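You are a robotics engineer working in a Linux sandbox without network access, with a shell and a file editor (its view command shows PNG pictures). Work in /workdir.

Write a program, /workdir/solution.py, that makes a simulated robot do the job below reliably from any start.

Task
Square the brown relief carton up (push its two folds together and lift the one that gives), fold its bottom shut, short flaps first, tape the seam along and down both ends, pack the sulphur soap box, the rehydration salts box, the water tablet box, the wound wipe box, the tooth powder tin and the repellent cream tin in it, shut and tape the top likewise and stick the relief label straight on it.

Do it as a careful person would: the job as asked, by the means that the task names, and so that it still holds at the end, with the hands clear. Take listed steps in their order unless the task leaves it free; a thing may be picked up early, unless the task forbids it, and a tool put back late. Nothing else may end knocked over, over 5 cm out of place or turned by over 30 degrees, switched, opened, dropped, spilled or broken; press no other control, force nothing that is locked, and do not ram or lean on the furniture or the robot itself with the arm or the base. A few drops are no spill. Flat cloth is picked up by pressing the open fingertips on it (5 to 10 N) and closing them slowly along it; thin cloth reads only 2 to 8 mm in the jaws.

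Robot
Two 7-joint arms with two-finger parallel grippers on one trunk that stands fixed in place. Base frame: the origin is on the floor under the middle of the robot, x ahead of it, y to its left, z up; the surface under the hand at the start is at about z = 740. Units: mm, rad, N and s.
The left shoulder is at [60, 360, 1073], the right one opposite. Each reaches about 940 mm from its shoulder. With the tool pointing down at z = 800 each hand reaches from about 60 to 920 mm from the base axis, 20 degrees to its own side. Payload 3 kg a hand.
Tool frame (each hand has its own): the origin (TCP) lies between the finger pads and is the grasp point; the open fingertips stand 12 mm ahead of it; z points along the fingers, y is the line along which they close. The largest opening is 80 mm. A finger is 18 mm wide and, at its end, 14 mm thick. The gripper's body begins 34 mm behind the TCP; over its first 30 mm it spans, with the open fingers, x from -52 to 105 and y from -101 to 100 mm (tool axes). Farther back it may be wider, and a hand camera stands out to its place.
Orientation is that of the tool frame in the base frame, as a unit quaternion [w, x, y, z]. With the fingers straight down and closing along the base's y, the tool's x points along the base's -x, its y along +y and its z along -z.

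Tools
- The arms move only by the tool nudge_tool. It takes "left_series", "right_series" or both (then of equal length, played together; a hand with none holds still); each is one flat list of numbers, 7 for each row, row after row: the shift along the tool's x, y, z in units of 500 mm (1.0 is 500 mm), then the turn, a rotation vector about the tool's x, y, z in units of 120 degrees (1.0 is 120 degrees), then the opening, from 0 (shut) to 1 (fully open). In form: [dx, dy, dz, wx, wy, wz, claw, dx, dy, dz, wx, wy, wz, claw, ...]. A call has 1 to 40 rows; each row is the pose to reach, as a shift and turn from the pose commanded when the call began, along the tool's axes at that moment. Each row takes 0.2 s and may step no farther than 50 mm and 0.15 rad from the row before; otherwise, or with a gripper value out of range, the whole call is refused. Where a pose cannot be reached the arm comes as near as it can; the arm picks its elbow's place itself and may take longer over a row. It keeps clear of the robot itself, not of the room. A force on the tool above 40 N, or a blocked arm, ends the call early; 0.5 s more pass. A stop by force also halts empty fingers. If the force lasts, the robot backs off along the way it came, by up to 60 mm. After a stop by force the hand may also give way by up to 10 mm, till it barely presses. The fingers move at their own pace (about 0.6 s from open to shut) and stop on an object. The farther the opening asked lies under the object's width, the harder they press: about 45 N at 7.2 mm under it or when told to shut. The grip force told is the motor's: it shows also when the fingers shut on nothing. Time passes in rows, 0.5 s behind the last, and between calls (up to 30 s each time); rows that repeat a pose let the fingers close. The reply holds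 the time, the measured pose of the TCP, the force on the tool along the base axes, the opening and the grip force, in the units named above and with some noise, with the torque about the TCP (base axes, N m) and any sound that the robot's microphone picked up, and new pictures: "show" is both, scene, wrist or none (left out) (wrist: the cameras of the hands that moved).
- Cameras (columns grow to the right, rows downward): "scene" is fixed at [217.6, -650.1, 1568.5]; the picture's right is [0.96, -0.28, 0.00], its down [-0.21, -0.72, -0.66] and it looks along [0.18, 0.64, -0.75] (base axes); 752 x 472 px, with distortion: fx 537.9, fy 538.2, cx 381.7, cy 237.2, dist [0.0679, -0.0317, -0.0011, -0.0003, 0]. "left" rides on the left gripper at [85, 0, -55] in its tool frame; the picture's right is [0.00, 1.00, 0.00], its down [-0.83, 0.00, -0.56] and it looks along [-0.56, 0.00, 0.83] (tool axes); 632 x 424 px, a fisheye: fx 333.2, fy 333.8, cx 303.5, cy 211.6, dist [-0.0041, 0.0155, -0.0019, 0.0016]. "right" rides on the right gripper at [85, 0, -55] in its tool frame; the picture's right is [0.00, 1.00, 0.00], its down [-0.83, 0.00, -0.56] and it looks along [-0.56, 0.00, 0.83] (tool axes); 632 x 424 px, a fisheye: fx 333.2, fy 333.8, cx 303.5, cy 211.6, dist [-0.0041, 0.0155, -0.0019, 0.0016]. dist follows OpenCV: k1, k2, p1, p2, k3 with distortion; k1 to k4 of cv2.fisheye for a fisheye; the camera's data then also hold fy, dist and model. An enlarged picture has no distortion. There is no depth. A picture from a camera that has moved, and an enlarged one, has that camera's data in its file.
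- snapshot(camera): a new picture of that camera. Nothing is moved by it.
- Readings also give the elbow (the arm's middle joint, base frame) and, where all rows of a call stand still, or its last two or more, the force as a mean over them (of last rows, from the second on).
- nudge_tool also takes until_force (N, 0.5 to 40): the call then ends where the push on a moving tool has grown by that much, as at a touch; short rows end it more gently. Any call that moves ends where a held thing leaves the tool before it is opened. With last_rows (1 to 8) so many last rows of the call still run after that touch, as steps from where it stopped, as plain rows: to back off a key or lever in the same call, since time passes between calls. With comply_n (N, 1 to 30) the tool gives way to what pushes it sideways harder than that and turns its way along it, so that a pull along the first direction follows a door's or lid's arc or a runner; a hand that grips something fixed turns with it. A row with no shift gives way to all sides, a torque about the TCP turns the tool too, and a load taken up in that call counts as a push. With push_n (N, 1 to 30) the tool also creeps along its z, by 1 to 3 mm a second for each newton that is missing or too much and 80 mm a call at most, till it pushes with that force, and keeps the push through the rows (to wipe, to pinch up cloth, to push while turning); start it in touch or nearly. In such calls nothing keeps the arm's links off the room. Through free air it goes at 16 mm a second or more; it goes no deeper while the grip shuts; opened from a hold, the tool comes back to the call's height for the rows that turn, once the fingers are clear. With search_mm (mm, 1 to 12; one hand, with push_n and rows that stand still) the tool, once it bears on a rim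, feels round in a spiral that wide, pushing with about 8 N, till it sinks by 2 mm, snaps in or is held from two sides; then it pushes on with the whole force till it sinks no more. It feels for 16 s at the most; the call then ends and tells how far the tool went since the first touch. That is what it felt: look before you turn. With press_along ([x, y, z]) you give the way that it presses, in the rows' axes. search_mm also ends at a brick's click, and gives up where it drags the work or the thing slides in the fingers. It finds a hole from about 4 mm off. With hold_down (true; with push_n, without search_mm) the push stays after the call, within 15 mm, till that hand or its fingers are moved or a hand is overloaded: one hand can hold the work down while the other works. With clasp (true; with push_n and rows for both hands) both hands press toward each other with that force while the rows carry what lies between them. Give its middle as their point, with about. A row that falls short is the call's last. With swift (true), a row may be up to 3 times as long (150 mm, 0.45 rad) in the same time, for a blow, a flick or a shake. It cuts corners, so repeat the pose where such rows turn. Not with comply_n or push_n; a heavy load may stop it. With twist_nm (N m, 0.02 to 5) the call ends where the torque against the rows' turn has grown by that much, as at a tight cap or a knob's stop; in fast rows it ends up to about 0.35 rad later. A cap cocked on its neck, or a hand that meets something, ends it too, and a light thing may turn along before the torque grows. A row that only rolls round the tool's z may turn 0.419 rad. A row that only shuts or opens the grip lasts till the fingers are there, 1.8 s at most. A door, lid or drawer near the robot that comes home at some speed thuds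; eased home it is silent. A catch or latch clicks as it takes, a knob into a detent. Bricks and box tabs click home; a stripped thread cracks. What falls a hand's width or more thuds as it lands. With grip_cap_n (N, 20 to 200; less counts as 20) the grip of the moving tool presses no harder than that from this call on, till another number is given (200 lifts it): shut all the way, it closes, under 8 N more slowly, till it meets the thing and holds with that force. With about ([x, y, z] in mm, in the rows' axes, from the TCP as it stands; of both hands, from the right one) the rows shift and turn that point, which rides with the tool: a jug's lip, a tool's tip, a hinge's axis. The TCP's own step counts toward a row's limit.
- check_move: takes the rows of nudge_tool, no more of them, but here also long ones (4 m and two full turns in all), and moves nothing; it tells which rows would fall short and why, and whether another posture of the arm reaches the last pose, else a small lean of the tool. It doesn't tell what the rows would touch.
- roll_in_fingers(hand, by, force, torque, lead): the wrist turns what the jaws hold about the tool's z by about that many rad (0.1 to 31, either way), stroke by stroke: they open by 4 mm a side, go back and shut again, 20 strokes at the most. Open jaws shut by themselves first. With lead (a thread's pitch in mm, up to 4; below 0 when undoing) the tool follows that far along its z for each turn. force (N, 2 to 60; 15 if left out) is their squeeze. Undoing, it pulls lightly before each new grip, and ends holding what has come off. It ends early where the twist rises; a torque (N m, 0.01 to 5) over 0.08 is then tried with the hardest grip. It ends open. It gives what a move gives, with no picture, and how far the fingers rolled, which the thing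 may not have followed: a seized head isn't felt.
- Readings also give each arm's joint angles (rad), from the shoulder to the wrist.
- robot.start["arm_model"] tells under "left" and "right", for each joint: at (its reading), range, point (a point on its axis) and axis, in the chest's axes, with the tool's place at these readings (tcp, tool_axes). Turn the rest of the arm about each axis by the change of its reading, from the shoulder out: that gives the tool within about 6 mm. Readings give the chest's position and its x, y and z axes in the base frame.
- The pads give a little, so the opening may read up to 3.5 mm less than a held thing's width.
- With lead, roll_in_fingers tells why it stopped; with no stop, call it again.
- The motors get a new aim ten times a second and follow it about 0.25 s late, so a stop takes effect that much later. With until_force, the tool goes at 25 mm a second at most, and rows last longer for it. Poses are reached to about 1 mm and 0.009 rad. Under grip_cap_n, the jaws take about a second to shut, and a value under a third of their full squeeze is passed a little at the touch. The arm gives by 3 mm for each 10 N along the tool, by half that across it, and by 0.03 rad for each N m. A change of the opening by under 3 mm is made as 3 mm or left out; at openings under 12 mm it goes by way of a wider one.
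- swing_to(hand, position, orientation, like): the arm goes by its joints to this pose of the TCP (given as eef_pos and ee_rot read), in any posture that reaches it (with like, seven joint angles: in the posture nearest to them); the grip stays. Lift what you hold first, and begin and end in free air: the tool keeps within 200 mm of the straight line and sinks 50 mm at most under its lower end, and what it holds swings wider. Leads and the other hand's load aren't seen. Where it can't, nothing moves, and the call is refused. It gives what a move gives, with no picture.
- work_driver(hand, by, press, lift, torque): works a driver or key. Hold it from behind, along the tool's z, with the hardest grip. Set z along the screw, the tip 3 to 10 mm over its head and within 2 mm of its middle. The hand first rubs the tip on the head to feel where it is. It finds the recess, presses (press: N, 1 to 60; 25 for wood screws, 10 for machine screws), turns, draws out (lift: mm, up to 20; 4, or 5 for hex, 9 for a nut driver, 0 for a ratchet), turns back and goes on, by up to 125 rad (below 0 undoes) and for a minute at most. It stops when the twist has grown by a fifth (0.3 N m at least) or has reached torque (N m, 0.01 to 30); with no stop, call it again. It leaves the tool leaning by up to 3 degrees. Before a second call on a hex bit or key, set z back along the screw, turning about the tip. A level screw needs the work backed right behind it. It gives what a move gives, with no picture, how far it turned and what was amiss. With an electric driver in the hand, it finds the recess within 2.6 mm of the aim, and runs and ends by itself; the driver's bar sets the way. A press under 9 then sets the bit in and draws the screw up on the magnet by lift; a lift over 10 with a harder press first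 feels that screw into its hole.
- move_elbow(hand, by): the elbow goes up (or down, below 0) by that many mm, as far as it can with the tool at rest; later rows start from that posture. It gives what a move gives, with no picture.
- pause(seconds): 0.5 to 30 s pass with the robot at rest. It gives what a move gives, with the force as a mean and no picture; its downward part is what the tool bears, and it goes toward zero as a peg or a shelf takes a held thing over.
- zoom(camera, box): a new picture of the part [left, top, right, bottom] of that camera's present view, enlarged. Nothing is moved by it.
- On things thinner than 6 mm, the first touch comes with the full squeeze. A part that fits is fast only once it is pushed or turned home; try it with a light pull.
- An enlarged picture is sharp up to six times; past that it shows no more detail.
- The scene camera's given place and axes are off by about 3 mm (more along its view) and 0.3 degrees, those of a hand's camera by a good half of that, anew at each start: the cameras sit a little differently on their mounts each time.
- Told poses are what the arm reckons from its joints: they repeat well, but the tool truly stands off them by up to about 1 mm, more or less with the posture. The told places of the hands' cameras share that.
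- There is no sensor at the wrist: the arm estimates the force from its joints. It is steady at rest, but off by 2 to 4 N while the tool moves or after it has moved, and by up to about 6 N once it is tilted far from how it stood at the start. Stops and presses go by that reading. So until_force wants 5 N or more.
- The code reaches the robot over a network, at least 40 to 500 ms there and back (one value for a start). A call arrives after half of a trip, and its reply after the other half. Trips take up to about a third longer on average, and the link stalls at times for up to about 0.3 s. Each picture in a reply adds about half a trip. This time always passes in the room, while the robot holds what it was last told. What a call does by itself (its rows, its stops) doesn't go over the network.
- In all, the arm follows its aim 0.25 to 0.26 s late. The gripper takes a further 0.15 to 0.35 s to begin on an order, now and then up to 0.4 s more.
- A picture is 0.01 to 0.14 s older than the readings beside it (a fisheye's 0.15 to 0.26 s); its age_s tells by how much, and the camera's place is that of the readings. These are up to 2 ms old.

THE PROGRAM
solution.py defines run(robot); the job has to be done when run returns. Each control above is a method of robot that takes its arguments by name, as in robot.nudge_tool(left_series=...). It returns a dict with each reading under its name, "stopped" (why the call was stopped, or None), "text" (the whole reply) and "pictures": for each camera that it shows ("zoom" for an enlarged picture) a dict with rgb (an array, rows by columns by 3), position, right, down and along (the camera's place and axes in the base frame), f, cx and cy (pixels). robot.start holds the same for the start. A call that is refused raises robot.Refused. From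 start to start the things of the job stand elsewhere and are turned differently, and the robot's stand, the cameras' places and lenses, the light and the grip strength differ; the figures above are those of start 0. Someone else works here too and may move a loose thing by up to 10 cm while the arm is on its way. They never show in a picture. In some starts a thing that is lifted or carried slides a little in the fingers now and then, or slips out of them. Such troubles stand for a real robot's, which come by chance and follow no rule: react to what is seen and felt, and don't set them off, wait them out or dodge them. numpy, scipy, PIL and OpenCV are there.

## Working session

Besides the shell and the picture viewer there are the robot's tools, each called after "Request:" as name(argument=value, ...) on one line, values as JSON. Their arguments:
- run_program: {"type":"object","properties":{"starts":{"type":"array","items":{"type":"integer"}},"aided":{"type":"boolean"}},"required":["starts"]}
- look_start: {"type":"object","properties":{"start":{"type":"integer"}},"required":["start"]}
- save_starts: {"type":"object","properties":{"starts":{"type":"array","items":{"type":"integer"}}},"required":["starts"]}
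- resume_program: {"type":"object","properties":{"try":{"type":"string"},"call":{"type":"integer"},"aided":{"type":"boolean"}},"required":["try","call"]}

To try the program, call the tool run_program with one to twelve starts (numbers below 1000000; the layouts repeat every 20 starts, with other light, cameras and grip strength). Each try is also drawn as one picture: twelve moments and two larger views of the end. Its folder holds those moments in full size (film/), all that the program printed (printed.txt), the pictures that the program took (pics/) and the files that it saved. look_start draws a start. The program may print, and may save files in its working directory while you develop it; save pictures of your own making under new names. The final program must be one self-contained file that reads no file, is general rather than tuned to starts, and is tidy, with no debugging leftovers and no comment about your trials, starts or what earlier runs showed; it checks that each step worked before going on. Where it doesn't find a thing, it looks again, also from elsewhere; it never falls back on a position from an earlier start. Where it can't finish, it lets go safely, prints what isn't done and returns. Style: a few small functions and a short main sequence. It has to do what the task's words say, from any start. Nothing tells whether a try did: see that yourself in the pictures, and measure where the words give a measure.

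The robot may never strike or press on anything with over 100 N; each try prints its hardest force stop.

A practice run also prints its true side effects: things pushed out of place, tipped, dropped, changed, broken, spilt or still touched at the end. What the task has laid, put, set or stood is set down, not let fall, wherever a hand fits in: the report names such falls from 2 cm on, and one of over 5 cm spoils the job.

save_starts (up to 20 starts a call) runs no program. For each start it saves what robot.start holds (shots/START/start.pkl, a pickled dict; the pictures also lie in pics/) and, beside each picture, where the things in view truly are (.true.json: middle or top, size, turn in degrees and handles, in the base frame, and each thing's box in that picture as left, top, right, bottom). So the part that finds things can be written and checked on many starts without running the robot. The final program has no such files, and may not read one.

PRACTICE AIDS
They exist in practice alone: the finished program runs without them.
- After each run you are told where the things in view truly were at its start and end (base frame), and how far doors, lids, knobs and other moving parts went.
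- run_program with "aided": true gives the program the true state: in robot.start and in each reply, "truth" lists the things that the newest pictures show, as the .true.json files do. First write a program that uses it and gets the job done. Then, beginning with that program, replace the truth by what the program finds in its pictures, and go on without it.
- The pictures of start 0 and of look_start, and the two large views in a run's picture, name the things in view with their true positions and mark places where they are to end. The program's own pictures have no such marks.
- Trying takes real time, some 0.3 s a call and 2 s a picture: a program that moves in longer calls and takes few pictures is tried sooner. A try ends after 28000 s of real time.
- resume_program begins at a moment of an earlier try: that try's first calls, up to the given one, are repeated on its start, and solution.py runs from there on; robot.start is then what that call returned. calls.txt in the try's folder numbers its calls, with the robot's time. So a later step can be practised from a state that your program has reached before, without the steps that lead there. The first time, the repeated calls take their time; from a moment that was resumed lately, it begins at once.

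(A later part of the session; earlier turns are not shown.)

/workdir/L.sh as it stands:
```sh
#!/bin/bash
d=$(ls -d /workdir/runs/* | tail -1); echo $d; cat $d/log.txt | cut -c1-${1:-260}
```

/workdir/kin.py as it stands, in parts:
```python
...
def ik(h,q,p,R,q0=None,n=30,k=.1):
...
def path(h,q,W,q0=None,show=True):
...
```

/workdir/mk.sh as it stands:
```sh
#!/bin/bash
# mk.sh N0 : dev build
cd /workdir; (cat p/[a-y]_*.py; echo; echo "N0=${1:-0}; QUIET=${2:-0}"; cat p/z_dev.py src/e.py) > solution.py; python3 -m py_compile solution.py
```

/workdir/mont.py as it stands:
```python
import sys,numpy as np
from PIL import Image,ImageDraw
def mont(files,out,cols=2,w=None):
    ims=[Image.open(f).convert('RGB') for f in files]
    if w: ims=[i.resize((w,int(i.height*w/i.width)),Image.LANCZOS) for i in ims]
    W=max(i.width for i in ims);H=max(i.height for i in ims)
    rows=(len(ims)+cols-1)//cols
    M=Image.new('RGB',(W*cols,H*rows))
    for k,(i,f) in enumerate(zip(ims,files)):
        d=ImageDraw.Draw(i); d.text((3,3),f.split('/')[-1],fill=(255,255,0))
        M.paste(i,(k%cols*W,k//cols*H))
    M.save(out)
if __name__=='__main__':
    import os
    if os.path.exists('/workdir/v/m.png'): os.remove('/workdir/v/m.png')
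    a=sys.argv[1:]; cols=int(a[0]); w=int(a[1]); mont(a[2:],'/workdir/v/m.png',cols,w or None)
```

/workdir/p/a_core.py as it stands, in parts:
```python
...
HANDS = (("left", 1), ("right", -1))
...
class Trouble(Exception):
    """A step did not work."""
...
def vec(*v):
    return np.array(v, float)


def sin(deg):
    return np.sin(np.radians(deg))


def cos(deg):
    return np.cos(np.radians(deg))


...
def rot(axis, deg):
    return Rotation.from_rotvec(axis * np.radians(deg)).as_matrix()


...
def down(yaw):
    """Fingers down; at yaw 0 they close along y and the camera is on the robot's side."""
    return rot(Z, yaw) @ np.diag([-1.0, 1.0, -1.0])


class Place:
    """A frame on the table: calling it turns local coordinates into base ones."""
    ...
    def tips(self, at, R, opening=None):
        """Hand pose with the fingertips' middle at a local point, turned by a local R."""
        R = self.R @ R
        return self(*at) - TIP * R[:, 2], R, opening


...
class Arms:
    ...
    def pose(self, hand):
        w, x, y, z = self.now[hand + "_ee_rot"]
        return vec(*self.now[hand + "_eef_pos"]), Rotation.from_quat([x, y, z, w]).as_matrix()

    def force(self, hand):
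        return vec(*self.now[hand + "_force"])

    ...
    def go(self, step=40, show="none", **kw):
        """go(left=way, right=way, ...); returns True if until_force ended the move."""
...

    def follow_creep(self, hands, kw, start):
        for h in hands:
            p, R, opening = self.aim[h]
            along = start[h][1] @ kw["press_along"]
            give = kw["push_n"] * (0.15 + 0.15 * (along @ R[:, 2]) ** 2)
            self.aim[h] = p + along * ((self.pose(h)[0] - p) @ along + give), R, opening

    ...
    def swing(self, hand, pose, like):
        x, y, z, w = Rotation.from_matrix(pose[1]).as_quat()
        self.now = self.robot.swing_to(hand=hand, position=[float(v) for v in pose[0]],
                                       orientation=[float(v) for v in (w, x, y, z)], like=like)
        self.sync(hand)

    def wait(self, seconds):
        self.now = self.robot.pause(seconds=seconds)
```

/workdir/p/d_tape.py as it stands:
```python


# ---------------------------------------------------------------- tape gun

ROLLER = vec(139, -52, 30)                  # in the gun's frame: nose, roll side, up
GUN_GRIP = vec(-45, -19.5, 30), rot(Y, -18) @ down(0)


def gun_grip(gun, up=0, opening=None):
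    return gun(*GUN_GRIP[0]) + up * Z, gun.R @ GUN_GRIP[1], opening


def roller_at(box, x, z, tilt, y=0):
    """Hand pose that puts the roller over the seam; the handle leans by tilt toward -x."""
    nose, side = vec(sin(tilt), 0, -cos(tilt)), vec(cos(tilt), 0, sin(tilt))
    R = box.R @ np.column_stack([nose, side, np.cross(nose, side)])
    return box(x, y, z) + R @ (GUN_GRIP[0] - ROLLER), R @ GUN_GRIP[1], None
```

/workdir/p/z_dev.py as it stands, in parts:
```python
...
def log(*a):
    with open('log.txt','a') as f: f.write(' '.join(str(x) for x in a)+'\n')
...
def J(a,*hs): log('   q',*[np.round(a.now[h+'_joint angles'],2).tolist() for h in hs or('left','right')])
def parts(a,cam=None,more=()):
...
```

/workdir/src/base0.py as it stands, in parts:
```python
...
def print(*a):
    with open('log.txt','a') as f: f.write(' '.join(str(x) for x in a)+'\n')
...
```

View /workdir/v/m.png

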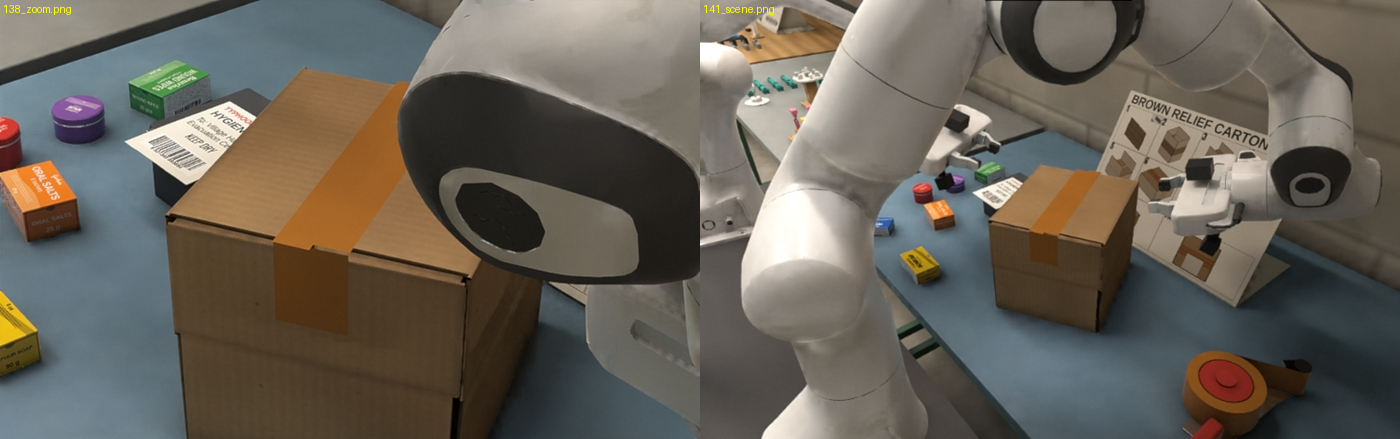

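```bash
cd /workdir && cat > /tmp/k.py <<'E'
import sys; sys.path.insert(0,'/workdir')
from kin import *
exec(open('/workdir/p/a_core.py').read()); exec(open('/workdir/p/d_tape.py').read())
def cl(box,s,z,roll,pitch,half):
    return box.tips(vec(0,s*half,z),rot(Y,roll)@rot(X,-s*(90-pitch))@down(s*90))[:2]
lo,hi=A(M['left']['range']).T
rng=np.random.default_rng(0)
for box in (Place(474,-291,28),Place(585,-150,28),Place(470,-101,28)):
  p,R=cl(box,1,200,-90,0,95); out=[]
  for i in range(150):
    q,e,er,P=ik('left',rng.uniform(lo,hi)*[.5,.5,.5,1,1,1,1],p,R,n=40)
    if e<1 and er<.01 and abs(q[0])<1.7 and q[1]>-.2: out.append((np.minimum(q-lo,hi-q).min(),q,P[3]))
  out.sort(key=lambda o:o[1][2]+10*np.sign(o[1][4]))
  print(box.o)
  for m,q,e in out[::max(1,len(out)//12)]: print('  ',round(m,2),q.round(2),e.round())
E
python3 /tmp/k.py | cut -c1-150
```

```text
[ 474. -291.  740.]
   0.01 [-0.    0.72  0.94  2.2   2.86  0.97 -1.99] [ 304.  293. 1279.]
   0.02 [-0.07  0.79  1.01  2.2   2.84  0.95 -2.06] [ 320.  309. 1264.]
   0.1 [-0.36  1.41  1.29  2.14  2.76  0.74 -2.66] [ 383.  396. 1102.]
   0.1 [-0.37  1.45  1.31  2.14  2.76  0.72 -2.7 ] [ 384.  400. 1089.]
[ 585. -150.  740.]
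   0.0 [ 1.63  0.68 -1.    2.36  2.86  1.39 -0.94] [ 116.  123. 1290.]
   0.09 [ 1.45  0.55 -0.83  2.35  2.78  1.34 -1.06] [ 147.  157. 1313.]
   0.14 [ 1.25  0.47 -0.65  2.34  2.72  1.3  -1.15] [ 170.  185. 1326.]
   0.22 [ 0.83  0.39 -0.24  2.32  2.64  1.22 -1.29] [ 205.  230. 1335.]
   0.26 [ 0.57  0.38  0.02  2.31  2.6   1.18 -1.35] [ 222.  254. 1336.]
   0.28 [ 0.42  0.38  0.17  2.31  2.58  1.15 -1.39] [ 232.  268. 1335.]
   0.29 [ 0.36  0.39  0.22  2.31  2.58  1.14 -1.41] [ 235.  274. 1335.]
   0.3 [ 0.25  0.4   0.34  2.3   2.56  1.11 -1.44] [ 243.  286. 1333.]
   0.32 [ 0.12  0.43  0.47  2.3   2.54  1.09 -1.48] [ 252.  300. 1330.]
   0.35 [-0.09  0.49  0.67  2.29  2.51  1.03 -1.55] [ 269.  327. 1322.]
   0.38 [-0.21  0.55  0.79  2.28  2.49  0.98 -1.61] [ 281.  347. 1313.]
   0.39 [-0.28  0.59  0.86  2.27  2.47  0.95 -1.65] [ 288.  360. 1306.]
   0.41 [-0.37  0.66  0.95  2.26  2.45  0.9  -1.71] [ 300.  381. 1293.]
   0.45 [-0.53  0.87  1.12  2.23  2.42  0.76 -1.88] [ 325.  430. 1250.]
[ 470. -101.  740.]
   0.08 [ 1.68  0.27 -0.98  2.73  2.79  1.4  -1.27] [ 114.  224. 1365.]
   0.13 [ 1.34  0.19 -0.67  2.72  2.74  1.36 -1.35] [ 138.  251. 1371.]
   0.15 [ 1.03  0.16 -0.38  2.71  2.71  1.34 -1.4 ] [ 151.  267. 1372.]
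   0.15 [ 1.    0.16 -0.35  2.71  2.71  1.34 -1.4 ] [ 152.  268. 1373.]
   0.17 [ 0.77  0.15 -0.13  2.71  2.69  1.32 -1.43] [ 159.  278. 1373.]
   0.18 [ 0.62  0.15  0.02  2.71  2.68  1.31 -1.45] [ 164.  283. 1373.]
   0.19 [ 0.48  0.15  0.15  2.71  2.68  1.31 -1.47] [ 168.  289. 1373.]
   0.22 [-0.03  0.19  0.64  2.7   2.64  1.26 -1.54] [ 187.  314. 1370.]
   0.23 [-0.16  0.22  0.76  2.69  2.63  1.25 -1.56] [ 194.  323. 1369.]
   0.26 [-0.33  0.27  0.92  2.69  2.61  1.22 -1.61] [ 206.  341. 1364.]
   0.3 [-0.57  0.4   1.12  2.67  2.56  1.14 -1.72] [ 232.  381. 1350.]
   0.34 [-0.7   0.56  1.22  2.65  2.52  1.05 -1.85] [ 257.  426. 1325.]
   0.39 [-0.89  1.04  1.31  2.6   2.47  0.76 -2.23] [ 301.  530. 1214.]
```

```bash
cd /workdir && cat > src/e.py <<'E'
def clasp(box,z,half,roll=0,pitch=0,x=0):
    return dict(left=box.tips((x,half+5,z-7),rot(X,-52)@down(-90),0),
                right=box.tips((x,-half-9*abs(sin(pitch)),z),rot(Y,roll)@rot(X,90-pitch)@down(-90),60))
def both(a,poses,**kw):
    return a.go(**{h:[p[h] for p in poses] for h,_ in HANDS},**kw)
def main(a):
    box=Place(474,-291,28)
    log(np.round(rot(X,-52)@down(-90),2).tolist(), np.round(rot(X,90)@down(-90),2).tolist())
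E
python3 - <<'E'
exec(open('/workdir/p/a_core.py').read())
print(np.round(rot(X,-52)@down(-90),2)); print(np.round(rot(X,90)@down(-90),2)); print(np.round(rot(X,90)@down(90),2));print(np.round(down(90),2))
E
```

```text
[[-0.    1.    0.  ]
 [ 0.62  0.   -0.79]
 [-0.79 -0.   -0.62]]
[[-0.  1.  0.]
 [ 0.  0.  1.]
 [ 1.  0. -0.]]
[[-0. -1.  0.]
 [-0.  0.  1.]
 [-1.  0. -0.]]
[[-0. -1.  0.]
 [-1.  0.  0.]
 [ 0.  0. -1.]]
```

```bash
cd /workdir && cat > src/e.py <<'E'
def clasp(box,z,half,roll=0,pitch=0,x=0):
    return dict(left=box.tips((x,half+5,z-7),rot(Z,-12)@rot(X,-58)@down(90),0),
                right=box.tips((x,-half-9*abs(sin(pitch)),z),rot(Y,roll)@rot(X,90-pitch)@down(-90),60))
def both(a,poses,**kw):
    return a.go(**{h:[p[h] for p in poses] for h,_ in HANDS},**kw)
def main(a):
    box=Place(474,-290,28)
    c=clasp(box,330,170,-180,-15)
    a.swing('left',c['left'],[.3,.3,.5,2.2,2.4,.6,.2]); a.swing('right',c['right'],[.3,.3,-.6,1.9,.9,1.8,-2.3]); J(a)
    both(a,[clasp(box,135,125,-180,-15)],show='scene'); J(a); parts(a)
    both(a,[clasp(box,135,92,-180,-15)],step=5,show='scene'); parts(a)
    both(a,[clasp(box,200,92,-180,-15)],step=15,show='scene'); parts(a)
    both(a,[clasp(box,200,92,-180,0)],show='scene'); parts(a)
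    both(a,[clasp(box,200,92,r,0) for r in (-135,-90)],show='scene'); parts(a); J(a)
    both(a,[clasp(box,200,92,r,0) for r in (-45,0)],show='scene'); parts(a); J(a)
    both(a,[clasp(box,200,92,0,25)],show='scene'); parts(a); J(a)
    both(a,[clasp(box,70,92,0,25)],step=20,show='scene'); parts(a); J(a)
E
./mk.sh 101
```

```text
(no output)
```

Request:
resume_program(try="039_start8", call=101, aided=true)

```text
start 8: the program ran to its end; ended at 546 s after 11 calls; force stops 1, the hardest at 44 N; side effects: none; picture: runs/040_start8/film.png
truly, at the start (base frame, mm): brown relief carton middle [403.0, -235.0, 742.0], turned -90.0 degrees; sulphur soap box middle [279.0, -74.0, 754.0], turned 87.0 degrees; brown relief carton inside top [363.0, -235.0, 838.0], turned -90.0 degrees; rehydration salts box middle [400.0, 62.0, 756.0], turned -102.0 degrees; water tablet box middle [271.0, 114.0, 752.0], turned 140.0 degrees; wound wipe box middle [604.0, 161.0, 755.0], turned -171.0 degrees; tooth powder tin middle [418.0, 173.0, 757.0], turned -168.0 degrees; repellent cream tin middle [504.0, 170.0, 754.0], turned 111.0 degrees; relief label middle [516.0, -34.0, 815.0], turned -90.0 degrees; carton leaflet middle [757.0, -330.0, 873.0], turned -90.0 degrees; label feeder middle [544.0, -34.0, 777.0], turned -90.0 degrees; brown relief carton back top flap middle [497.0, -425.0, 752.0], turned to 0.0 degrees (shut 90.0, open 0.0); brown relief carton left top flap middle [493.0, -220.0, 749.0], turned to 0.0 degrees (shut 90.0, open 0.0); brown relief carton right top flap middle [493.0, -440.0, 745.0], turned to -0.0 degrees (shut 90.0, open 0.0); brown relief carton front top flap middle [497.0, -235.0, 742.0], turned to 0.0 degrees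 (shut 90.0, open 0.0); brown relief carton back wall middle [403.0, -425.0, 752.0], turned to 178.0 degrees (shut 90.0, open 0.0)
truly, at the end (base frame, mm): brown relief carton middle [440.0, -202.0, 787.0], turned 28.0 degrees; sulphur soap box middle [279.0, -74.0, 754.0], turned 87.0 degrees; brown relief carton inside top [485.0, -288.0, 748.0], turned 28.0 degrees; rehydration salts box middle [400.0, 62.0, 756.0], turned -102.0 degrees; wound wipe box middle [604.0, 161.0, 755.0], turned -171.0 degrees; tooth powder tin middle [418.0, 173.0, 757.0], turned -168.0 degrees; repellent cream tin middle [504.0, 170.0, 754.0], turned 111.0 degrees; relief label middle [516.0, -34.0, 815.0], turned -90.0 degrees; brown relief carton front top flap middle [441.0, -206.0, 881.0], turned to 4.5 degrees (shut 90.0, open 0.0); brown relief carton back top flap middle [524.0, -375.0, 881.0], turned to 1.5 degrees (shut 90.0, open 0.0); brown relief carton back wall middle [525.0, -376.0, 787.0], turned to 88.3 degrees (shut 90.0, open 0.0); brown relief carton left top flap middle [383.0, -341.0, 877.0], turned to -0.1 degrees (shut 90.0, open 0.0); brown relief carton right top flap middle [581.0, -237.0, 877.0], turned to 0.1 degrees (shut 90.0, open 0.0); brown relief carton front bottom flap middle [462.0, -245.0, 742.0], turned to 90.2 degrees (shut 90.0, open 0.0); brown relief carton left wall middle [383.0, -341.0, 787.0], turned to 91.7 degrees (shut 90.0, open 0.0); brown relief carton back bottom flap middle [502.0, -333.0, 742.0], turned to 90.0 degrees (shut 90.0, open 0.0)
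truly, parts that move: brown relief carton back top flap turns from 90 (shut) to 0 (open) degrees: 0 at the start, 0 to 1.5 on the way, 1.5 at the end; brown relief carton left top flap turns from 90 (shut) to 0 (open) degrees: 0 at the start, -0.1 to 0 on the way, -0.1 at the end; brown relief carton right top flap turns from 90 (shut) to 0 (open) degrees: -0 at the start, -0 to 0.1 on the way, 0.1 at the end; brown relief carton front top flap turns from 90 (shut) to 0 (open) degrees: 0 at the start, -0.1 to 4.5 on the way, 4.5 at the end; brown relief carton back wall turns from 90 (shut) to 0 (open) degrees: 178 at the start, 88.3 to 178 on the way, 88.3 at the end; brown relief carton left bottom flap turns from 90 (shut) to 0 (open) degrees: 90.2 at the start, 90 to 90.2 on the way, 90 at the end; brown relief carton left wall turns from 90 (shut) to 0 (open) degrees: 91.7 at the start, 91.7 to 91.7 on the way, 91.7 at the end; brown relief carton front bottom flap turns from 90 (shut) to 0 (open) degrees: 90.3 at the start, 90.2 to 90.3 on the way, 90.2 at the end
```

```bash
cd /workdir && ./L.sh; ls runs/040*/pics/*.png
```

```text
/workdir/runs/040_start8
102[524] l[389,-125,1069] F[0,-1,0] 
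103[527] r[561,-452,1072] F[-1,-1,4] 
   q [1.09, -0.04, -0.05, 2.28, 1.98, 0.24, 1.01] [-0.05, 0.6, -0.55, 1.52, 0.89, 2.33, -2.62]
104[529] l[410,-166,875] F[-1,0,0] w0.0 r[539,-413,878] F[0,2,3] 
   q [1.1, 0.44, -0.14, 2.11, 2.49, 0.51, 0.47] [-0.02, 0.8, -0.47, 1.7, 0.88, 2.02, -2.87]
   T C[428,-206,881] y-152 t90 | I[474,-291,921] | fbf 90 | ftf 1 | kbf 90 | ktf 1 | kw 88 | lbf 90 | rbf 90
105[532] l[424,-189,873] F[-6,13,1] w0.0 r[526,-391,879] F[7,-14,2] 
   T C[429,-205,881] y-152 t90 | I[474,-291,921] | fbf 90 | ftf 0 | kbf 90 | ktf 1 | kw 88 | lbf 90 | rbf 90
106[533] l[425,-189,937] F[-8,14,-3] w0.0 r[526,-391,944] F[8,-15,3] 
   T C[431,-206,929] y-153 t85 | I[473,-288,977] | fbf 90 | ftf -0 | kbf 90 | ktf 1 | kw 88 | lbf 90 | rbf 90
107[535] l[425,-188,938] F[-8,17,0] w0.0 r[525,-389,940] F[8,-16,4] 
   T C[429,-205,943] y-152 t89 | I[474,-290,985] | fbf 90 | ftf -0 | kbf 90 | ktf 1 | kw 88 | lbf 90 | rbf 90
108[538] l[425,-189,938] F[-8,15,0] w0.0 r[525,-390,940] F[9,-15,2] 
   T C[437,-201,938] y118 t89 | I[516,-270,938] | fbf 90 | ftf -0 | kbf 90 | ktf 1 | kw 88 | lbf 90 | rbf 90 | rw 92
   q [1.08, 0.38, -0.08, 2.03, 2.34, 0.36, 0.65] [0.14, 0.84, -0.68, 1.71, 1.04, 2.37, -1.31]
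109[542] l[425,-188,938] F[-8,15,-1] w0.0 r[525,-390,940] F[8,-14,3] 
   T C[429,-205,929] y27 t89 | fbf 90 | ftf -0 | kbf 90 | ktf 1 | kw 88 | lbf 90 | lw 92 | rbf 90 | rw 92
   q [1.08, 0.38, -0.08, 2.03, 2.34, 0.36, 0.65] [0.3, 0.97, -0.9, 1.69, 1.13, 2.5, 0.18]
110[544] l[426,-195,940] F[0,1,-1] w0.0 r[524,-385,945] F[1,0,2] 
   T C[458,-230,785] y26 t72 | ftf 4 | kbf 90 | ktf 1 | kw 88 | lbf 90 | ltf -0 | lw 92 | rtf 0 | rw 92
   q [1.08, 0.39, -0.08, 2.01, 2.33, 0.36, 0.65] [0.59, 0.83, -1.13, 1.88, 1.06, 2.16, 0.17]
111[545] l[426,-195,924] F[1,0,-1] w0.0 r[526,-386,940] F[1,0,2] in row 3 (right hand): the force on the tool passed its limit at 44 N (the readings are from after the
TROUBLE stopped in row 3 (right hand): the force on the tool passed its limit at 44 N (the readings are from after the stop); the commanded pose is now the measured one
runs/040_start8/pics/140_zoom.png
runs/040_start8/pics/143_scene.png
runs/040_start8/pics/144_scene.png
runs/040_start8/pics/145_scene.png
runs/040_start8/pics/146_scene.png
runs/040_start8/pics/147_scene.png
runs/040_start8/pics/148_scene.png
runs/040_start8/pics/149_scene.png
runs/040_start8/pics/150_scene.png
runs/040_start8/pics/151_scene.png
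```

```bash
cd /workdir && d=runs/040_start8/pics; python3 mont.py 2 750 $d/145_scene.png $d/147_scene.png $d/148_scene.png $d/149_scene.png
```

```text
(no output)
```

View /workdir/v/m.png

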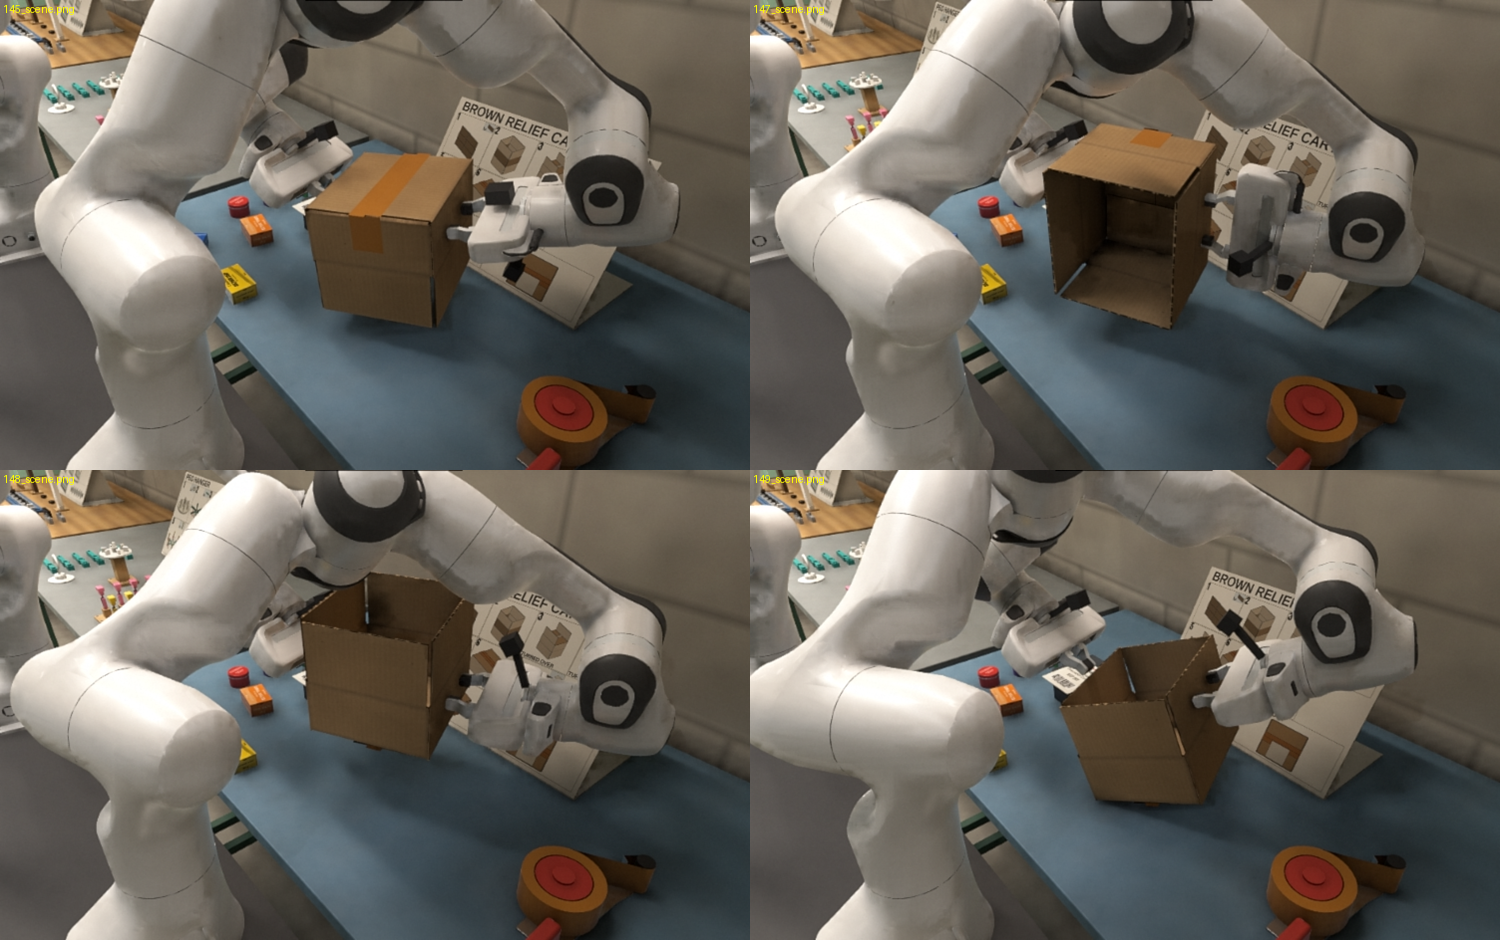

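```bash
cd /workdir && cat > src/e.py <<'E'
def clasp(box,z,half,lp,ld,rp,lo=0,zl=0,zr=0):
    return dict(left=box.tips((0,half+9*sin(lp)+(14+lo/2)*sin(ld),z+zl),rot(Z,-ld)@rot(X,lp-90)@down(90),lo),
                right=box.tips((0,-half-9*abs(sin(rp)),z+zr),rot(Y,-180)@rot(X,90+rp)@down(-90),60))
def both(a,poses,**kw):
    return a.go(**{h:[p[h] for p in poses] for h,_ in HANDS},**kw)
def main(a):
    box=Place(474,-290,28)
    a.aim['left']=(*a.pose('left'),0); a.aim['right']=(*a.pose('right'),60)
    def F(): return [(a.force(h)@box.R).round(1).tolist() for h,_ in HANDS]
    for lp,ld,rp,lo in ((32,12,15,0),(32,12,0,40),(20,12,8,0),(12,14,20,0)):
        both(a,[clasp(box,150,110,lp,ld,rp,lo)]); f0=F()
        both(a,[clasp(box,150,92,lp,ld,rp,lo)],step=4); f1=F()
        both(a,[clasp(box,138,92,lp,ld,rp,lo)],step=1.5); f2=F()
        log(lp,ld,rp,lo,f0,f1,f2)
        both(a,[clasp(box,138,110,lp,ld,rp,lo)],step=4)
E
./mk.sh 104 1
```

```text
(no output)
```

Request:
resume_program(try="040_start8", call=104, aided=true)

```text
start 8: the program ran to its end; ended at 558 s after 16 calls; force stops 0; side effects: none; picture: runs/041_start8/film.png
truly, at the start (base frame, mm): brown relief carton middle [403.0, -235.0, 742.0], turned -90.0 degrees; sulphur soap box middle [279.0, -74.0, 754.0], turned 87.0 degrees; brown relief carton inside top [363.0, -235.0, 838.0], turned -90.0 degrees; rehydration salts box middle [400.0, 62.0, 756.0], turned -102.0 degrees; water tablet box middle [271.0, 114.0, 752.0], turned 140.0 degrees; wound wipe box middle [604.0, 161.0, 755.0], turned -171.0 degrees; tooth powder tin middle [418.0, 173.0, 757.0], turned -168.0 degrees; repellent cream tin middle [504.0, 170.0, 754.0], turned 111.0 degrees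; relief label middle [516.0, -34.0, 815.0], turned -90.0 degrees; carton leaflet middle [757.0, -330.0, 873.0], turned -90.0 degrees; label feeder middle [544.0, -34.0, 777.0], turned -90.0 degrees; brown relief carton back top flap middle [497.0, -425.0, 752.0], turned to 0.0 degrees (shut 90.0, open 0.0); brown relief carton left top flap middle [493.0, -220.0, 749.0], turned to 0.0 degrees (shut 90.0, open 0.0); brown relief carton right top flap middle [493.0, -440.0, 745.0], turned to -0.0 degrees (shut 90.0, open 0.0); brown relief carton front top flap middle [497.0, -235.0, 742.0], turned to 0.0 degrees (shut 90.0, open 0.0); brown relief carton back wall middle [403.0, -425.0, 752.0], turned to 178.0 degrees (shut 90.0, open 0.0)
truly, at the end (base frame, mm): brown relief carton middle [426.0, -205.0, 881.0], turned -152.0 degrees; sulphur soap box middle [279.0, -74.0, 754.0], turned 87.0 degrees; brown relief carton inside top [472.0, -290.0, 921.0], turned -152.0 degrees; rehydration salts box middle [400.0, 62.0, 756.0], turned -102.0 degrees; water tablet box middle [271.0, 114.0, 752.0], turned 140.0 degrees; wound wipe box middle [604.0, 161.0, 755.0], turned -171.0 degrees; tooth powder tin middle [418.0, 173.0, 757.0], turned -168.0 degrees; relief label middle [516.0, -34.0, 815.0], turned -90.0 degrees; brown relief carton back wall middle [522.0, -373.0, 881.0], turned to 88.3 degrees (shut 90.0, open 0.0); brown relief carton back bottom flap middle [499.0, -331.0, 927.0], turned to 90.0 degrees (shut 90.0, open 0.0); brown relief carton front bottom flap middle [449.0, -247.0, 927.0], turned to 90.2 degrees (shut 90.0, open 0.0); brown relief carton front top flap middle [427.0, -206.0, 788.0], turned to 0.9 degrees (shut 90.0, open 0.0); brown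 relief carton back top flap middle [522.0, -373.0, 788.0], turned to 0.5 degrees (shut 90.0, open 0.0); brown relief carton left bottom flap middle [531.0, -261.0, 923.0], turned to 90.0 degrees (shut 90.0, open 0.0); brown relief carton right bottom flap middle [417.0, -318.0, 923.0], turned to 90.0 degrees (shut 90.0, open 0.0); brown relief carton left wall middle [573.0, -237.0, 881.0], turned to 91.7 degrees (shut 90.0, open 0.0)
truly, parts that move: brown relief carton back top flap turns from 90 (shut) to 0 (open) degrees: 0 at the start, -0.1 to 0.7 on the way, 0.5 at the end; brown relief carton left top flap turns from 90 (shut) to 0 (open) degrees: 0 at the start, 0 to 0 on the way, 0 at the end; brown relief carton right top flap turns from 90 (shut) to 0 (open) degrees: -0 at the start, -0 to -0 on the way, -0 at the end; brown relief carton front top flap turns from 90 (shut) to 0 (open) degrees: 0 at the start, 0 to 1.4 on the way, 0.9 at the end; brown relief carton back wall turns from 90 (shut) to 0 (open) degrees: 178 at the start, 88.3 to 178 on the way, 88.3 at the end; brown relief carton front bottom flap turns from 90 (shut) to 0 (open) degrees: 90.3 at the start, 90.2 to 90.3 on the way, 90.2 at the end; brown relief carton left bottom flap turns from 90 (shut) to 0 (open) degrees: 90.2 at the start, 90 to 90.2 on the way, 90 at the end; brown relief carton right bottom flap turns from 90 (shut) to 0 (open) degrees: 90 at the start, 90 to 90 on the way, 90 at the end
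```

```bash
cd /workdir && ./L.sh
```

```text
/workdir/runs/041_start8
32 12 15 0 [[0.0, 1.1, 0.6], [0.9, 0.6, 2.7]] [[-0.8, 14.5, 1.4], [1.1, -13.7, 2.0]] [[0.5, 12.6, 0.3], [0.2, -12.8, 13.8]]
32 12 0 40 [[-0.1, -0.8, 0.9], [0.3, -0.6, 3.8]] [[-1.2, 11.6, 1.4], [0.9, -12.2, 4.1]] [[-0.6, 10.6, 1.2], [0.6, -11.0, 14.1]]
20 12 8 0 [[0.5, -0.5, 0.8], [0.4, 0.0, 2.7]] [[0.1, 11.0, 0.4], [-0.7, -12.3, 2.7]] [[-0.5, 11.7, 1.9], [0.9, -13.2, 13.9]]
12 14 20 0 [[-0.4, 1.1, 0.0], [0.9, 0.8, 1.9]] [[-1.9, 11.1, 3.7], [0.6, -12.3, 2.5]] [[-0.6, 12.9, 11.9], [0.3, -12.7, 3.4]]
```

```bash
cd /workdir && python3 - <<'E'
s=open('p/a_core.py').read()
s=s.replace('''    def follow_creep(''','''    def both(self, poses, **kw):
        """Follows a list of {hand: pose}."""
        return self.go(**{h: [p[h] for p in poses] for h in poses[0]}, **kw)

    def follow_creep(''')
open('p/a_core.py','w').write(s)
E
cat > p/c_carton.py <<'E'
# ---------------------------------------------------------------- carton

LONG, WIDE = 111.0, 97.0        # half the outer length and width
RIM = 94.0                      # height of the top creases, upright
FLOOR = 8.0


def clasp(box, half, z, roll, pitch):
    """The right fingertips lie flat on one wall and turn it; the left ones are its pivot."""
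    side = 14 - pitch / 8
    return {"left": box.tips((0, half + 9 * sin(pitch) + 14 * sin(side), z - 9 - pitch / 8),
                             rot(Z, -side) @ rot(X, pitch - 90) @ down(90), 0),
            "right": box.tips((0, -half, z), rot(Y, roll) @ rot(X, 90) @ down(-90), 60)}


def tumble(arms, box, to, half, heights, angle, pitch):
    """Lifts the carton between both hands and turns its near side up by the angle."""
    above = clasp(box, half + 70, 330, -angle, pitch)
    arms.swing("left", above["left"], [.5, .3, .3, 2.2, 2.3, .6, .4])
    arms.swing("right", above["right"], [.5, .4, -.7, 1.9, .9, 2, .4 - np.radians(angle)])
    arms.both([above, clasp(box, half + 30, heights[0], -angle, pitch)])
    arms.both([clasp(box, half - 6, heights[0], -angle, pitch)], step=5)
    if (arms.force("left") - arms.force("right")) @ box.R[:, 1] < 12:
        raise Trouble("the carton is not between the hands")
    arms.both([clasp(b, half - 6, 195, roll, pitch) for b, roll in
               ((box, -angle), (to, -angle), (to, -angle / 2), (to, 0))], step=15)
    arms.both([clasp(to, half - 6, heights[1] + 10, 0, pitch)], step=15)
    arms.both([clasp(to, half - 6, heights[1] - 2, 0, pitch)], step=4)
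    arms.both([clasp(to, half + 20, heights[1], 0, pitch)], step=8)
    arms.both([clasp(to, half + 70, 330, 0, pitch)])
E
cat > src/e.py <<'E'
GOODS={'sulphur soap box':(78,48,28),'rehydration salts box':(72,48,32),'water tablet box':(70,42,24),'wound wipe box':(66,50,30),'tooth powder tin':(46,46,34),'repellent cream tin':(50,50,28)}
def splay(box,phi,up=0):
    return {h:box.tips((0,s*(85+70*sin(phi)),RIM+2+70*cos(phi)+up),rot(X,-s*8)@down(-s*90),50) for h,s in HANDS}
def main(a):
    box=Place(474,-290,28)
    tumble(a,box,box,WIDE,(117,72),180,38); parts(a,'scene'); J(a)
    p=splay(box,-5,150)
    a.swing('left',p['left'],[.5,.3,.4,1.9,0,1,0]); a.swing('right',p['right'],[.5,-.3,-.5,2.2,0,1,-2]); J(a)
    a.both([splay(box,-7,50),splay(box,-7)],step=15,show='scene'); parts(a)
    a.both([splay(box,f) for f in range(0,51,10)],show='scene'); parts(a)
    a.both([splay(box,f) for f in range(60,101,10)],show='scene'); parts(a)
    a.wait(25)
    a.both([splay(box,70),splay(box,40),splay(box,40,100)],show='scene'); parts(a)
    a.go(right=((450,-600,1050),down(0),60)); a.wait(10); parts(a,'scene')
E
./mk.sh 101
```

```text
(no output)
```

Request:
resume_program(try="039_start8", call=101, aided=true)

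```text
start 8: the program ran to its end; ended at 551 s after 13 calls; force stops 0; side effects: none; picture: runs/042_start8/film.png
truly, at the start (base frame, mm): brown relief carton middle [403.0, -235.0, 742.0], turned -90.0 degrees; sulphur soap box middle [279.0, -74.0, 754.0], turned 87.0 degrees; brown relief carton inside top [363.0, -235.0, 838.0], turned -90.0 degrees; rehydration salts box middle [400.0, 62.0, 756.0], turned -102.0 degrees; water tablet box middle [271.0, 114.0, 752.0], turned 140.0 degrees; wound wipe box middle [604.0, 161.0, 755.0], turned -171.0 degrees; tooth powder tin middle [418.0, 173.0, 757.0], turned -168.0 degrees; repellent cream tin middle [504.0, 170.0, 754.0], turned 111.0 degrees; relief label middle [516.0, -34.0, 815.0], turned -90.0 degrees; carton leaflet middle [757.0, -330.0, 873.0], turned -90.0 degrees; label feeder middle [544.0, -34.0, 777.0], turned -90.0 degrees; brown relief carton back top flap middle [497.0, -425.0, 752.0], turned to 0.0 degrees (shut 90.0, open 0.0); brown relief carton left top flap middle [493.0, -220.0, 749.0], turned to 0.0 degrees (shut 90.0, open 0.0); brown relief carton right top flap middle [493.0, -440.0, 745.0], turned to -0.0 degrees (shut 90.0, open 0.0); brown relief carton front top flap middle [497.0, -235.0, 742.0], turned to 0.0 degrees (shut 90.0, open 0.0); brown relief carton back wall middle [403.0, -425.0, 752.0], turned to 178.0 degrees (shut 90.0, open 0.0)
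truly, at the end (base frame, mm): brown relief carton middle [374.0, -231.0, 854.0], turned 130.0 degrees; sulphur soap box middle [279.0, -74.0, 754.0], turned 87.0 degrees; rehydration salts box middle [400.0, 62.0, 756.0], turned -102.0 degrees; water tablet box middle [271.0, 114.0, 752.0], turned 140.0 degrees; wound wipe box middle [604.0, 161.0, 755.0], turned -171.0 degrees; tooth powder tin middle [418.0, 173.0, 757.0], turned -168.0 degrees; repellent cream tin middle [504.0, 170.0, 754.0], turned 111.0 degrees; relief label middle [516.0, -34.0, 815.0], turned -90.0 degrees; brown relief carton right wall middle [434.0, -303.0, 965.0], turned to 91.7 degrees (shut 90.0, open 0.0); brown relief carton right bottom flap middle [466.0, -276.0, 917.0], turned to 90.0 degrees (shut 90.0, open 0.0); brown relief carton back wall middle [498.0, -380.0, 853.0], turned to 88.3 degrees (shut 90.0, open 0.0); brown relief carton right top flap middle [365.0, -360.0, 965.0], turned to -0.0 degrees (shut 90.0, open 0.0); brown relief carton front bottom flap middle [440.0, -239.0, 855.0], turned to 90.2 degrees (shut 90.0, open 0.0); brown relief carton back top flap middle [425.0, -439.0, 853.0], turned to 1.4 degrees (shut 90.0, open 0.0); brown relief carton back bottom flap middle [502.0, -314.0, 852.0], turned to 90.0 degrees (shut 90.0, open 0.0); brown relief carton front top flap middle [302.0, -291.0, 854.0], turned to 0.6 degrees (shut 90.0, open 0.0)
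truly, parts that move: brown relief carton back top flap turns from 90 (shut) to 0 (open) degrees: 0 at the start, 0 to 1.4 on the way, 1.4 at the end; brown relief carton left top flap turns from 90 (shut) to 0 (open) degrees: 0 at the start, 0 to 0 on the way, 0 at the end; brown relief carton right top flap turns from 90 (shut) to 0 (open) degrees: -0 at the start, -0 to -0 on the way, -0 at the end; brown relief carton front top flap turns from 90 (shut) to 0 (open) degrees: 0 at the start, 0 to 0.7 on the way, 0.6 at the end; brown relief carton back wall turns from 90 (shut) to 0 (open) degrees: 178 at the start, 88.3 to 178 on the way, 88.3 at the end; brown relief carton front bottom flap turns from 90 (shut) to 0 (open) degrees: 90.3 at the start, 90.2 to 90.3 on the way, 90.2 at the end; brown relief carton left bottom flap turns from 90 (shut) to 0 (open) degrees: 90.2 at the start, 90 to 90.2 on the way, 90 at the end; brown relief carton right bottom flap turns from 90 (shut) to 0 (open) degrees: 90 at the start, 90 to 90 on the way, 90 at the end
```

```bash
cd /workdir && ./L.sh; ls runs/042*/pics/*.png
```

```text
/workdir/runs/042_start8
102[524] l[389,-127,1064] F[-1,-1,0] 
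103[528] r[558,-448,1070] F[-1,0,4] 
104[530] l[409,-162,851] F[0,-1,0] w0.0 r[539,-412,858] F[0,1,4] 
105[533] l[424,-187,849] F[-8,15,1] w0.0 r[525,-387,858] F[8,-15,4] 
106[538] l[425,-187,928] F[-7,16,1] w0.0 r[525,-388,935] F[8,-17,2] 
107[541] l[426,-187,928] F[-4,15,-1] w0.0 r[524,-387,936] F[5,-16,3] w62.0 
108[544] l[425,-185,814] F[-6,19,2] w0.0 r[525,-387,828] F[8,-16,20] 
109[545] l[427,-184,811] F[-2,22,19] w0.0 r[526,-387,817] F[12,-17,22] 
110[547] l[413,-171,806] F[1,-2,0] w0.0 r[534,-404,813] F[-1,0,4] 
111[550] l[390,-127,1064] F[0,-1,0] w0.0 r[558,-448,1070] F[0,0,4] 
   T C[374,-231,854] y130 t88 | fbf 90 | ftf 1 | kbf 90 | ktf 1 | kw 88 | lbf 90 | rbf 90 | rtf -0 | rw 92
   q [1.1, -0.02, -0.02, 2.28, 1.73, 0.13, 1.3] [0.22, 0.99, -1.1, 1.43, 1.3, 2.82, 0.38]
le "solution.py", line 170, in swing
    self.now = self.robot.swing_to(hand=hand, position=[float(v) for v in pose[0]],
               ~~~~~~~~~~~~~~~~~~~^^^^^^^^^^^^^^^^^^^^^^^^^^^^^^^^^^^^^^^^^^^^^^^^^
                                   orientation=[float(v) for v in (w, x, y, z)], like=like)
                                   ^^^^^^^^^^^^^^^^^^^^^^^^^^^^^^^^^^^^^^^^^^^^^^^^^^^^^^^^
  File "solution.py", line 265, in f
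    o=getattr(s.r,k)(**kw); s.n+=1
    return self._answer()
           ~~~~~~~~~~~~^^
Refused: it found no way there; nothing moved

runs/042_start8/pics/141_zoom.png
runs/042_start8/pics/153_scene.png
runs/042_start8/pics/155_scene.png
```

View /workdir/runs/042_start8/film.png

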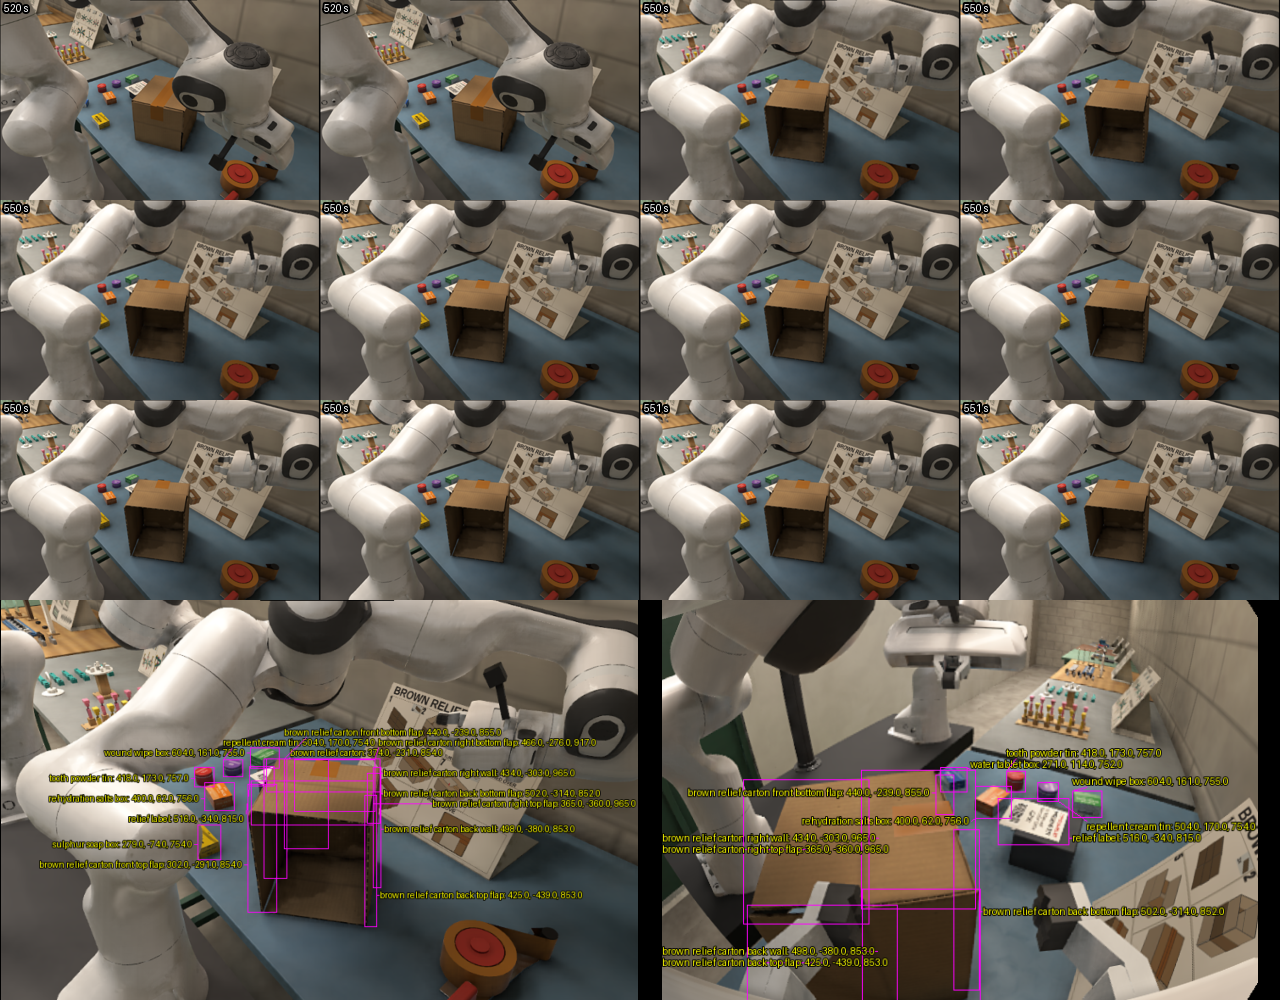

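```bash
cd /workdir && python3 - <<'E'
s=open('p/c_carton.py').read()
s=s[:s.index('def clasp')]+'''def clasp(box, half, z, roll=0, steep=False):
    """The right fingertips lie flat on one wall and turn it; a left fingertip is its pivot."""
    pitch, side, drop = (35, 10, 13) if steep else (12, 13, 9)
    return {"left": box.tips((-13, half + 9 * sin(pitch) + 14 * sin(side), z - drop),
                             rot(Z, -side) @ rot(X, pitch - 90) @ down(90), 0),
            "right": box.tips((0, -half, z), rot(Y, roll) @ rot(X, 90) @ down(-90), 60)}


def tumble(arms, box, to, half, heights, angle):
    """Lifts the carton between both hands and turns its near side up by the angle."""
    above = clasp(box, half + 70, 330, -angle)
    arms.swing("left", above["left"], [.5, .3, .3, 2.2, 2.3, .6, .4])
    arms.swing("right", above["right"], [.5, .4, -.7, 1.9, .9, 2, .4 - np.radians(angle)])
    arms.both([above, clasp(box, half + 30, heights[0], -angle)])
    arms.both([clasp(box, half - 6, heights[0], -angle)], step=5)
    if (arms.force("left") - arms.force("right")) @ box.R[:, 1] < 12:
        raise Trouble("the carton is not between the hands")
    for b, roll in ((box, -angle), (to, -angle*.75), (to, -angle / 2), (to, -angle/4), (to, 0)):
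        arms.both([clasp(b, half - 6, 195, roll)], step=15, show='scene'); parts(arms)
    low = heights[1] < 120
    arms.both([clasp(to, half - 6, max(120, heights[1] + 10), 0, steep) for steep in (False, low)], step=15, show='scene'); parts(arms)
    arms.both([clasp(to, half - 6, heights[1] - 2, 0, low)], step=5, show='scene'); parts(arms)
    arms.both([clasp(to, half + 20, heights[1], 0, low)], step=8)
    arms.both([clasp(to, half + 70, 330, 0, low)])
'''
open('p/c_carton.py','w').write(s)
s=open('src/e.py').read()
s=s.replace("(117,72),180,38)","(117,72),180)")
s=s.replace("""    a.swing('left',p['left'],[.5,.3,.4,1.9,0,1,0]); a.swing('right',p['right'],[.5,-.3,-.5,2.2,0,1,-2]); J(a)
""","""    a.swing('left',box.tips((0,200,380),down(-90)),[.5,.3,.4,1.9,0,1,0]); a.swing('right',box.tips((0,-200,380),down(90)),[.5,-.3,-.5,2.2,0,1,-2]); J(a)
    a.both([p])
""")
open('src/e.py','w').write(s)
E
./mk.sh 101
```

```text
(no output)
```

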